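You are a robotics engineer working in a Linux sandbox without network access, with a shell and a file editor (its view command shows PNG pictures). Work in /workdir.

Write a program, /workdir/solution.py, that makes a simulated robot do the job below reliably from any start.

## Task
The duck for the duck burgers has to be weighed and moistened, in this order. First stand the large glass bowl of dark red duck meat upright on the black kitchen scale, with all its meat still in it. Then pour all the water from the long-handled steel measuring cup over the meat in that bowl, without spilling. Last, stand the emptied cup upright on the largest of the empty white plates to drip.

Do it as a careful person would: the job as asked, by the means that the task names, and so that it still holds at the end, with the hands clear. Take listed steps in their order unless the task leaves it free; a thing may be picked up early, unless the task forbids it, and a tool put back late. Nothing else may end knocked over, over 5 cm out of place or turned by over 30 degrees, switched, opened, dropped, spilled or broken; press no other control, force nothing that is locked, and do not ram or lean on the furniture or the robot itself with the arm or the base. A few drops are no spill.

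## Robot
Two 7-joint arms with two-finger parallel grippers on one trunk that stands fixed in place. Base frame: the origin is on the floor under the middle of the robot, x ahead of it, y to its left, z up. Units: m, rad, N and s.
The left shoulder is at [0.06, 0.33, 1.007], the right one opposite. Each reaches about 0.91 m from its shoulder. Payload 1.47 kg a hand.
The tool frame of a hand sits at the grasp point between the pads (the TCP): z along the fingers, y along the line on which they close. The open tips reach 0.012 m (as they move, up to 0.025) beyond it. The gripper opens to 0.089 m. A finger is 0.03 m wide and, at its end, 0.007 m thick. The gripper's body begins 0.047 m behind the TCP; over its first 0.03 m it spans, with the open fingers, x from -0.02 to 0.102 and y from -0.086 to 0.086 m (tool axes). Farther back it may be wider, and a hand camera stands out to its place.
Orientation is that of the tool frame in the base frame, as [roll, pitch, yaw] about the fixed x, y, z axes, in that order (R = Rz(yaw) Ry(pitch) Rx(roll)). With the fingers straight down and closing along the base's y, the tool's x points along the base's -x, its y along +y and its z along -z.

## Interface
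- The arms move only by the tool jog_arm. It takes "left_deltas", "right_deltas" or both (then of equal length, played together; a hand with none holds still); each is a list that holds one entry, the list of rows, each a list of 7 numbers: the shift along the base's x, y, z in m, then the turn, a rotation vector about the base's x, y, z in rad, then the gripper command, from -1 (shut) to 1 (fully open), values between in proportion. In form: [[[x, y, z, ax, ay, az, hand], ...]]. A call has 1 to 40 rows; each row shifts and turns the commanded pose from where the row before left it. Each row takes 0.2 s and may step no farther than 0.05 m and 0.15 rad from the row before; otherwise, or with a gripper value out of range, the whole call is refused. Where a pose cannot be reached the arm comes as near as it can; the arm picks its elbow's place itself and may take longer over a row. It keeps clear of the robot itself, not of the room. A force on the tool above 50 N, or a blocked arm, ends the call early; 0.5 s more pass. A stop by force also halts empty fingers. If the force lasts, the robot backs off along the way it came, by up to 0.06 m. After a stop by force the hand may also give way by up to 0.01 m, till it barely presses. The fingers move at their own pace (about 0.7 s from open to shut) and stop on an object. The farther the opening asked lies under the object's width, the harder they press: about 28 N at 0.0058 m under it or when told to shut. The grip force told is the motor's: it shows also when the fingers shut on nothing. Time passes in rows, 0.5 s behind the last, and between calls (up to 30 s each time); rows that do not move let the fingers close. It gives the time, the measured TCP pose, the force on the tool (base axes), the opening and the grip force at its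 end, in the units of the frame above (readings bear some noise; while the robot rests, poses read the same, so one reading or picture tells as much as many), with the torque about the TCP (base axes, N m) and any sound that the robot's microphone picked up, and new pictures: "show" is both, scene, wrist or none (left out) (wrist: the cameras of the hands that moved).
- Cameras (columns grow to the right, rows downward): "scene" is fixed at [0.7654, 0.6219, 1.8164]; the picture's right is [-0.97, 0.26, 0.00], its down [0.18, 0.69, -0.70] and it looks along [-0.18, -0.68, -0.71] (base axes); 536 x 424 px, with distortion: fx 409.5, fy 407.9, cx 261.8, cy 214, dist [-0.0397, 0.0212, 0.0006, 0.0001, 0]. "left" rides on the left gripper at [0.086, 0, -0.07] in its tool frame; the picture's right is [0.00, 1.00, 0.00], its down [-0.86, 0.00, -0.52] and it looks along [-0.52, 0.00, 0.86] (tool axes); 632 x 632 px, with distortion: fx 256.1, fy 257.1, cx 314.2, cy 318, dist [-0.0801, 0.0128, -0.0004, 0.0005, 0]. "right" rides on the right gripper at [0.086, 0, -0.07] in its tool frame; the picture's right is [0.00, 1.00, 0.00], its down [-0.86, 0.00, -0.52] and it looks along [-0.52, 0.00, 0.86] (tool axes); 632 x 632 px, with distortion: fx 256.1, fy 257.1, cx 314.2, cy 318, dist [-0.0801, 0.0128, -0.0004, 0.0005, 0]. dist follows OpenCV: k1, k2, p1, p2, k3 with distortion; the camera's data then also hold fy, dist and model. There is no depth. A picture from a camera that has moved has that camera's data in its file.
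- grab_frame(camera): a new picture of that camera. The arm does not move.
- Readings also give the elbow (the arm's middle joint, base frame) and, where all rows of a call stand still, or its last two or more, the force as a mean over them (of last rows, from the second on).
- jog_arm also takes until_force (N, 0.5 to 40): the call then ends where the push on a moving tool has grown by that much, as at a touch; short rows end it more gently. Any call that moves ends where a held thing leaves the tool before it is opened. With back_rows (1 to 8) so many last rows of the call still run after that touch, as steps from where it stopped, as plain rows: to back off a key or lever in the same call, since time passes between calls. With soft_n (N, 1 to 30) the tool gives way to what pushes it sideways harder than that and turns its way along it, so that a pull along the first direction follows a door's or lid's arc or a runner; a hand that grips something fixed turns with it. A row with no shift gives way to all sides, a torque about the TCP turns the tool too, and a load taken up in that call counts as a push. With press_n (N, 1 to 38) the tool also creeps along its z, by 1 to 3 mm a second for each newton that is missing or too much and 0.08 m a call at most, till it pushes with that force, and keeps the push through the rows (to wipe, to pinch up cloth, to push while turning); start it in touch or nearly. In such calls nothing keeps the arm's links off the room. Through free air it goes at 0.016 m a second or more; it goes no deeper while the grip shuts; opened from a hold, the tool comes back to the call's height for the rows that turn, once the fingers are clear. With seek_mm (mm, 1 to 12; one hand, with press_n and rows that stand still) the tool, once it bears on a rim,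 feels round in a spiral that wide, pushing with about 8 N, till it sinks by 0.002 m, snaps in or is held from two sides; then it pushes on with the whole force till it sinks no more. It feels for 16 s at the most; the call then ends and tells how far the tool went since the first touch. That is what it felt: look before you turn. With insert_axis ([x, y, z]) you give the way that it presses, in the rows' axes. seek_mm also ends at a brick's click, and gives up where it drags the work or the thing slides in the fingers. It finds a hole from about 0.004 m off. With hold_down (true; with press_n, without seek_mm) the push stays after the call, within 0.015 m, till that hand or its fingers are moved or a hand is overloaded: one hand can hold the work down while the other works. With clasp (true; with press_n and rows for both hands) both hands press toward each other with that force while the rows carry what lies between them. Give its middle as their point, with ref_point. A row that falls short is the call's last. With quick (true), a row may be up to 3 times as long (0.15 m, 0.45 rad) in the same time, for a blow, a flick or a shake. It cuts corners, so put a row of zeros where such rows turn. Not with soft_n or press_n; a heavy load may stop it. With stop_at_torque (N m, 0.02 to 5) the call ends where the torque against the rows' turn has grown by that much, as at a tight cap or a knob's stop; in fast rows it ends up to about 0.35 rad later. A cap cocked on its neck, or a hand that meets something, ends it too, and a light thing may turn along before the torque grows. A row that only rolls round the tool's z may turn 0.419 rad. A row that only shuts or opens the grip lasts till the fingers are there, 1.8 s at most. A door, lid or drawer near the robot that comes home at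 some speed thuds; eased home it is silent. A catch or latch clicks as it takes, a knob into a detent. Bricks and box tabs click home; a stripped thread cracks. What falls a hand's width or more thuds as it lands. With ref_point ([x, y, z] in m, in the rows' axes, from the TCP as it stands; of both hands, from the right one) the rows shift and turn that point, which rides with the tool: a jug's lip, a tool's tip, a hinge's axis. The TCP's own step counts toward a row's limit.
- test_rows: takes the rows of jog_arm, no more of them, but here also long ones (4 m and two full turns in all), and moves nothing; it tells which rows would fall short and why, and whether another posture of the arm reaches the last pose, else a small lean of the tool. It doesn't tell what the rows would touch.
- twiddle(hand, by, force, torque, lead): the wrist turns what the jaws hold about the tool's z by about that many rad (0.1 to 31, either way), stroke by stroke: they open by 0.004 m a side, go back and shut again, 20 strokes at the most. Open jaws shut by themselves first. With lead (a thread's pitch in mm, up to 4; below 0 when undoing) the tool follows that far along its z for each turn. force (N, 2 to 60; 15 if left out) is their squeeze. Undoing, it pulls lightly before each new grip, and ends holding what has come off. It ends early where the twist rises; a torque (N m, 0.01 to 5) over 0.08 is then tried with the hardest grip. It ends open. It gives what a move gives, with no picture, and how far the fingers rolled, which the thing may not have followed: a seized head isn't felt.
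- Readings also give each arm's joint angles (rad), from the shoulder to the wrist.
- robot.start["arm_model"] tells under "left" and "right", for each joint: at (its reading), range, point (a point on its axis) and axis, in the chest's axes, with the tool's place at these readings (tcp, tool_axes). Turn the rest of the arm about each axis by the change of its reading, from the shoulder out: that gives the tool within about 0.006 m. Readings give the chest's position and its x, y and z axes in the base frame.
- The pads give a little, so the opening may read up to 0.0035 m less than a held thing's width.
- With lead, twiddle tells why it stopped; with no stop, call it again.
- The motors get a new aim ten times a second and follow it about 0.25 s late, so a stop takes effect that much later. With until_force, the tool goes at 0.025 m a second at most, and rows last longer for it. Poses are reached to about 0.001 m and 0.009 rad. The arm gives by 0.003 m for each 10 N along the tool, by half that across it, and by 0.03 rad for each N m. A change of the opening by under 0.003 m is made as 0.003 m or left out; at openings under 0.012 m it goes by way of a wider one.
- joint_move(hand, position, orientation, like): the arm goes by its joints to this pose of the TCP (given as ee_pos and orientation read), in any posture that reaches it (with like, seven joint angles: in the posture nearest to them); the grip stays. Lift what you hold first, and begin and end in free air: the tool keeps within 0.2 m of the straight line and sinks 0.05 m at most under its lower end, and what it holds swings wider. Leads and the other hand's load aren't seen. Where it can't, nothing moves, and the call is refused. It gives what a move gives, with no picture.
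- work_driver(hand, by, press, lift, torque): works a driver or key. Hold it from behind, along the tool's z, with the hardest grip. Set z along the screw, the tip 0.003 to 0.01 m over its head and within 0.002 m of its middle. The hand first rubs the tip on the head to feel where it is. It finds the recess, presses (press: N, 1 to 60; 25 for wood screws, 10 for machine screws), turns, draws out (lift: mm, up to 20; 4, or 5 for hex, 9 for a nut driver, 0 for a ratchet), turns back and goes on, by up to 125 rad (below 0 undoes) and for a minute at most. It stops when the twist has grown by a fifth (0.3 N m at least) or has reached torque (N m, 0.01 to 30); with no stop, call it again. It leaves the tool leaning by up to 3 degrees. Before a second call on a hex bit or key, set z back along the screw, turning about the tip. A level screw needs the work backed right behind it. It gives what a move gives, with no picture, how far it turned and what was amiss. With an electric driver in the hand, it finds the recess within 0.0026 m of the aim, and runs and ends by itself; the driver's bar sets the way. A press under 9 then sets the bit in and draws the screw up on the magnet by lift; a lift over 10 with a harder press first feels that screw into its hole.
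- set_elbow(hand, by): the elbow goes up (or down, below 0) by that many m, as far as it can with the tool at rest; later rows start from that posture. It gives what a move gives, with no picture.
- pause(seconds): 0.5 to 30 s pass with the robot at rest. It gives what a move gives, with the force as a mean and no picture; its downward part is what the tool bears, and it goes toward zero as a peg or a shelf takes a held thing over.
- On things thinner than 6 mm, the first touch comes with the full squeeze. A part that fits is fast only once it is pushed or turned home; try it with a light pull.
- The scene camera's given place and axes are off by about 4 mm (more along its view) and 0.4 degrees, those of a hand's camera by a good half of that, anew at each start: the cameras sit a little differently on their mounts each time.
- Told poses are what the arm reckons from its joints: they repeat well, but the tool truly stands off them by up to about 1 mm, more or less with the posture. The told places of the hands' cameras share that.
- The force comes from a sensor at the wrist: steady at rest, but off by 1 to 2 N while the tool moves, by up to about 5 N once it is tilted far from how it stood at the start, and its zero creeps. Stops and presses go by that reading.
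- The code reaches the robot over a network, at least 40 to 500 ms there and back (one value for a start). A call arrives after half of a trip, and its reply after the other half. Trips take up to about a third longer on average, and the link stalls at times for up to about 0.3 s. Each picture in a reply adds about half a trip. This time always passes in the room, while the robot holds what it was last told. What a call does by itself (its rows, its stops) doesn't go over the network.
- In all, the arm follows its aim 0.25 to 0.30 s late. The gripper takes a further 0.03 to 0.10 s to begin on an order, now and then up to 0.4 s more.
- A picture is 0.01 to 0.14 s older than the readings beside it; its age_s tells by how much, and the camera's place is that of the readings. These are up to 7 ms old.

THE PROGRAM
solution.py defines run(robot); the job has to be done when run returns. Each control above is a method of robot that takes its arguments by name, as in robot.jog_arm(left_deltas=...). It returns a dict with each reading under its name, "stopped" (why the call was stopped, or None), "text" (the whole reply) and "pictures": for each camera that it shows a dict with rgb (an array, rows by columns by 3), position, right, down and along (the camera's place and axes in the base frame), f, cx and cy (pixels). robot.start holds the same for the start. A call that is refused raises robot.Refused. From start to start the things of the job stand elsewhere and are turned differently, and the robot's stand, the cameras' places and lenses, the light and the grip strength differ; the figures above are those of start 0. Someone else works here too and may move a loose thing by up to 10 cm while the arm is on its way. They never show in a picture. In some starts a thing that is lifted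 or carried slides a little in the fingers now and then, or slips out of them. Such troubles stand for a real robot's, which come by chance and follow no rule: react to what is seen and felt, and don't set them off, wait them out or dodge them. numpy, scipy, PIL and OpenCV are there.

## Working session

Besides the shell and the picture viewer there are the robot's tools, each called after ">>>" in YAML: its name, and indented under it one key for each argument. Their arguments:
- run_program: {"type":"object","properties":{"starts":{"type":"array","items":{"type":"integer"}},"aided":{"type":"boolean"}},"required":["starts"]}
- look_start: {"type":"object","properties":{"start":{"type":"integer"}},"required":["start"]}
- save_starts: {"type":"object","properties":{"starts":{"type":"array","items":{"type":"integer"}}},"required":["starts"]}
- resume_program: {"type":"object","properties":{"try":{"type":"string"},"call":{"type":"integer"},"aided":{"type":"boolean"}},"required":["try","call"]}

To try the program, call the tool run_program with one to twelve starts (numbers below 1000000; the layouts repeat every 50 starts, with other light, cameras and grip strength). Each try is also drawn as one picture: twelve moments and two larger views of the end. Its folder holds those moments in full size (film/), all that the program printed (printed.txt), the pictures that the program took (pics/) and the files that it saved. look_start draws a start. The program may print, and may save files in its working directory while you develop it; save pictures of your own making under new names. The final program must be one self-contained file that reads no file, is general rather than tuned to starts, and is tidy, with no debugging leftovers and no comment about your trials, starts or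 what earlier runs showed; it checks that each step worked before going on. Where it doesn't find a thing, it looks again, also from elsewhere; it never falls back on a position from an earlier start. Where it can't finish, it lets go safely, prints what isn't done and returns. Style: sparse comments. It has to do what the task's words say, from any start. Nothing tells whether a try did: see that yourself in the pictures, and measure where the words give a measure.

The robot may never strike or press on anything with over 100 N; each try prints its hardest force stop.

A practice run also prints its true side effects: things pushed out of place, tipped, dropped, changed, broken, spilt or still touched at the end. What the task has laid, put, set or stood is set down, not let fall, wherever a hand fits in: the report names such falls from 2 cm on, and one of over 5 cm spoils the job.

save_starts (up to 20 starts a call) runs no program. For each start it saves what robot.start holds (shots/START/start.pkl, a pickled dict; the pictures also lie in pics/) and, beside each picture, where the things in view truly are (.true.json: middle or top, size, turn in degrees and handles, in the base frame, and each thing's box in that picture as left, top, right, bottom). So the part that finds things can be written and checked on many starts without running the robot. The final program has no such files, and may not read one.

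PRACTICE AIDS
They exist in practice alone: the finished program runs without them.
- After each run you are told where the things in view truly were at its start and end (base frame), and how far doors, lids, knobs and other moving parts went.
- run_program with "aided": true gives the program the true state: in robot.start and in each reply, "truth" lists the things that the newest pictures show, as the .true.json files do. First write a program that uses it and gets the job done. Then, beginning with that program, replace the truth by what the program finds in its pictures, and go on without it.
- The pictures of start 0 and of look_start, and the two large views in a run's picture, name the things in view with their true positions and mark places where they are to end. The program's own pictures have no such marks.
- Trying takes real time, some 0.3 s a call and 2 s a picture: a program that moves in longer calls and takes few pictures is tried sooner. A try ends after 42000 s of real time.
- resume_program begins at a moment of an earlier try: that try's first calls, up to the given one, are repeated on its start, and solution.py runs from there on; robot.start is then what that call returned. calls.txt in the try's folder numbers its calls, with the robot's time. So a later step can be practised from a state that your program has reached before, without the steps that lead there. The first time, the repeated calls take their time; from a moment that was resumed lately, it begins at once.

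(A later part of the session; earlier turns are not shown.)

View /tmp/m.png

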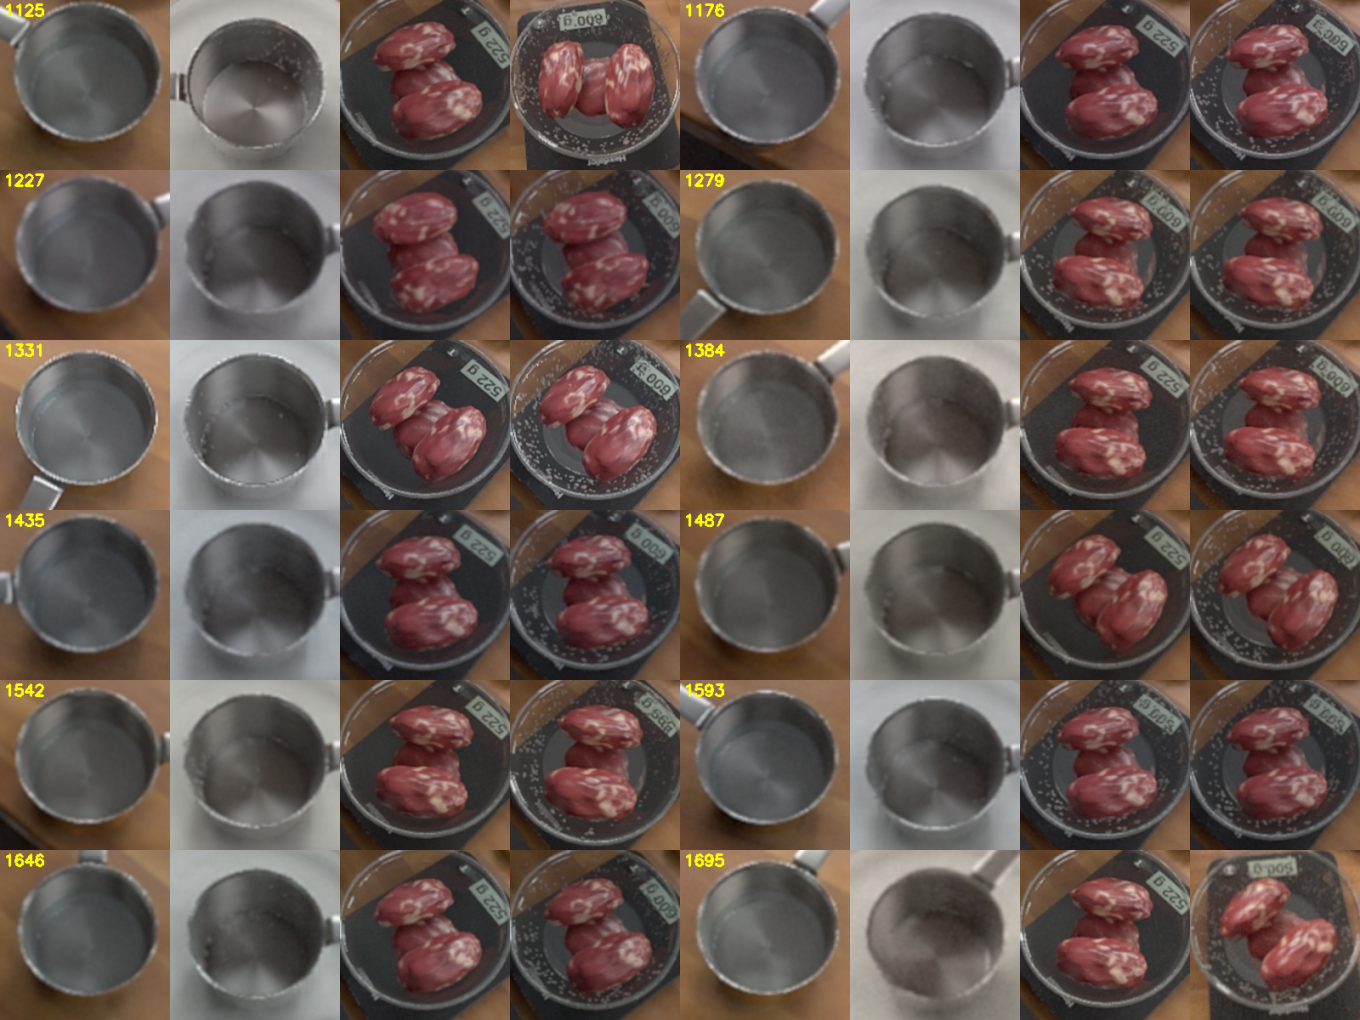

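```bash
cd /workdir && cmp solution.py old/solution_031.py && echo "identical to tested build" && python -m py_compile solution.py && echo compiles && wc -l solution.py && (grep -nE "truth|open\(|pickle|imread|imwrite|np\.load|np\.save" solution.py || echo "no truth/file use")
```

```text
identical to tested build
compiles
1168 solution.py
no truth/file use
```

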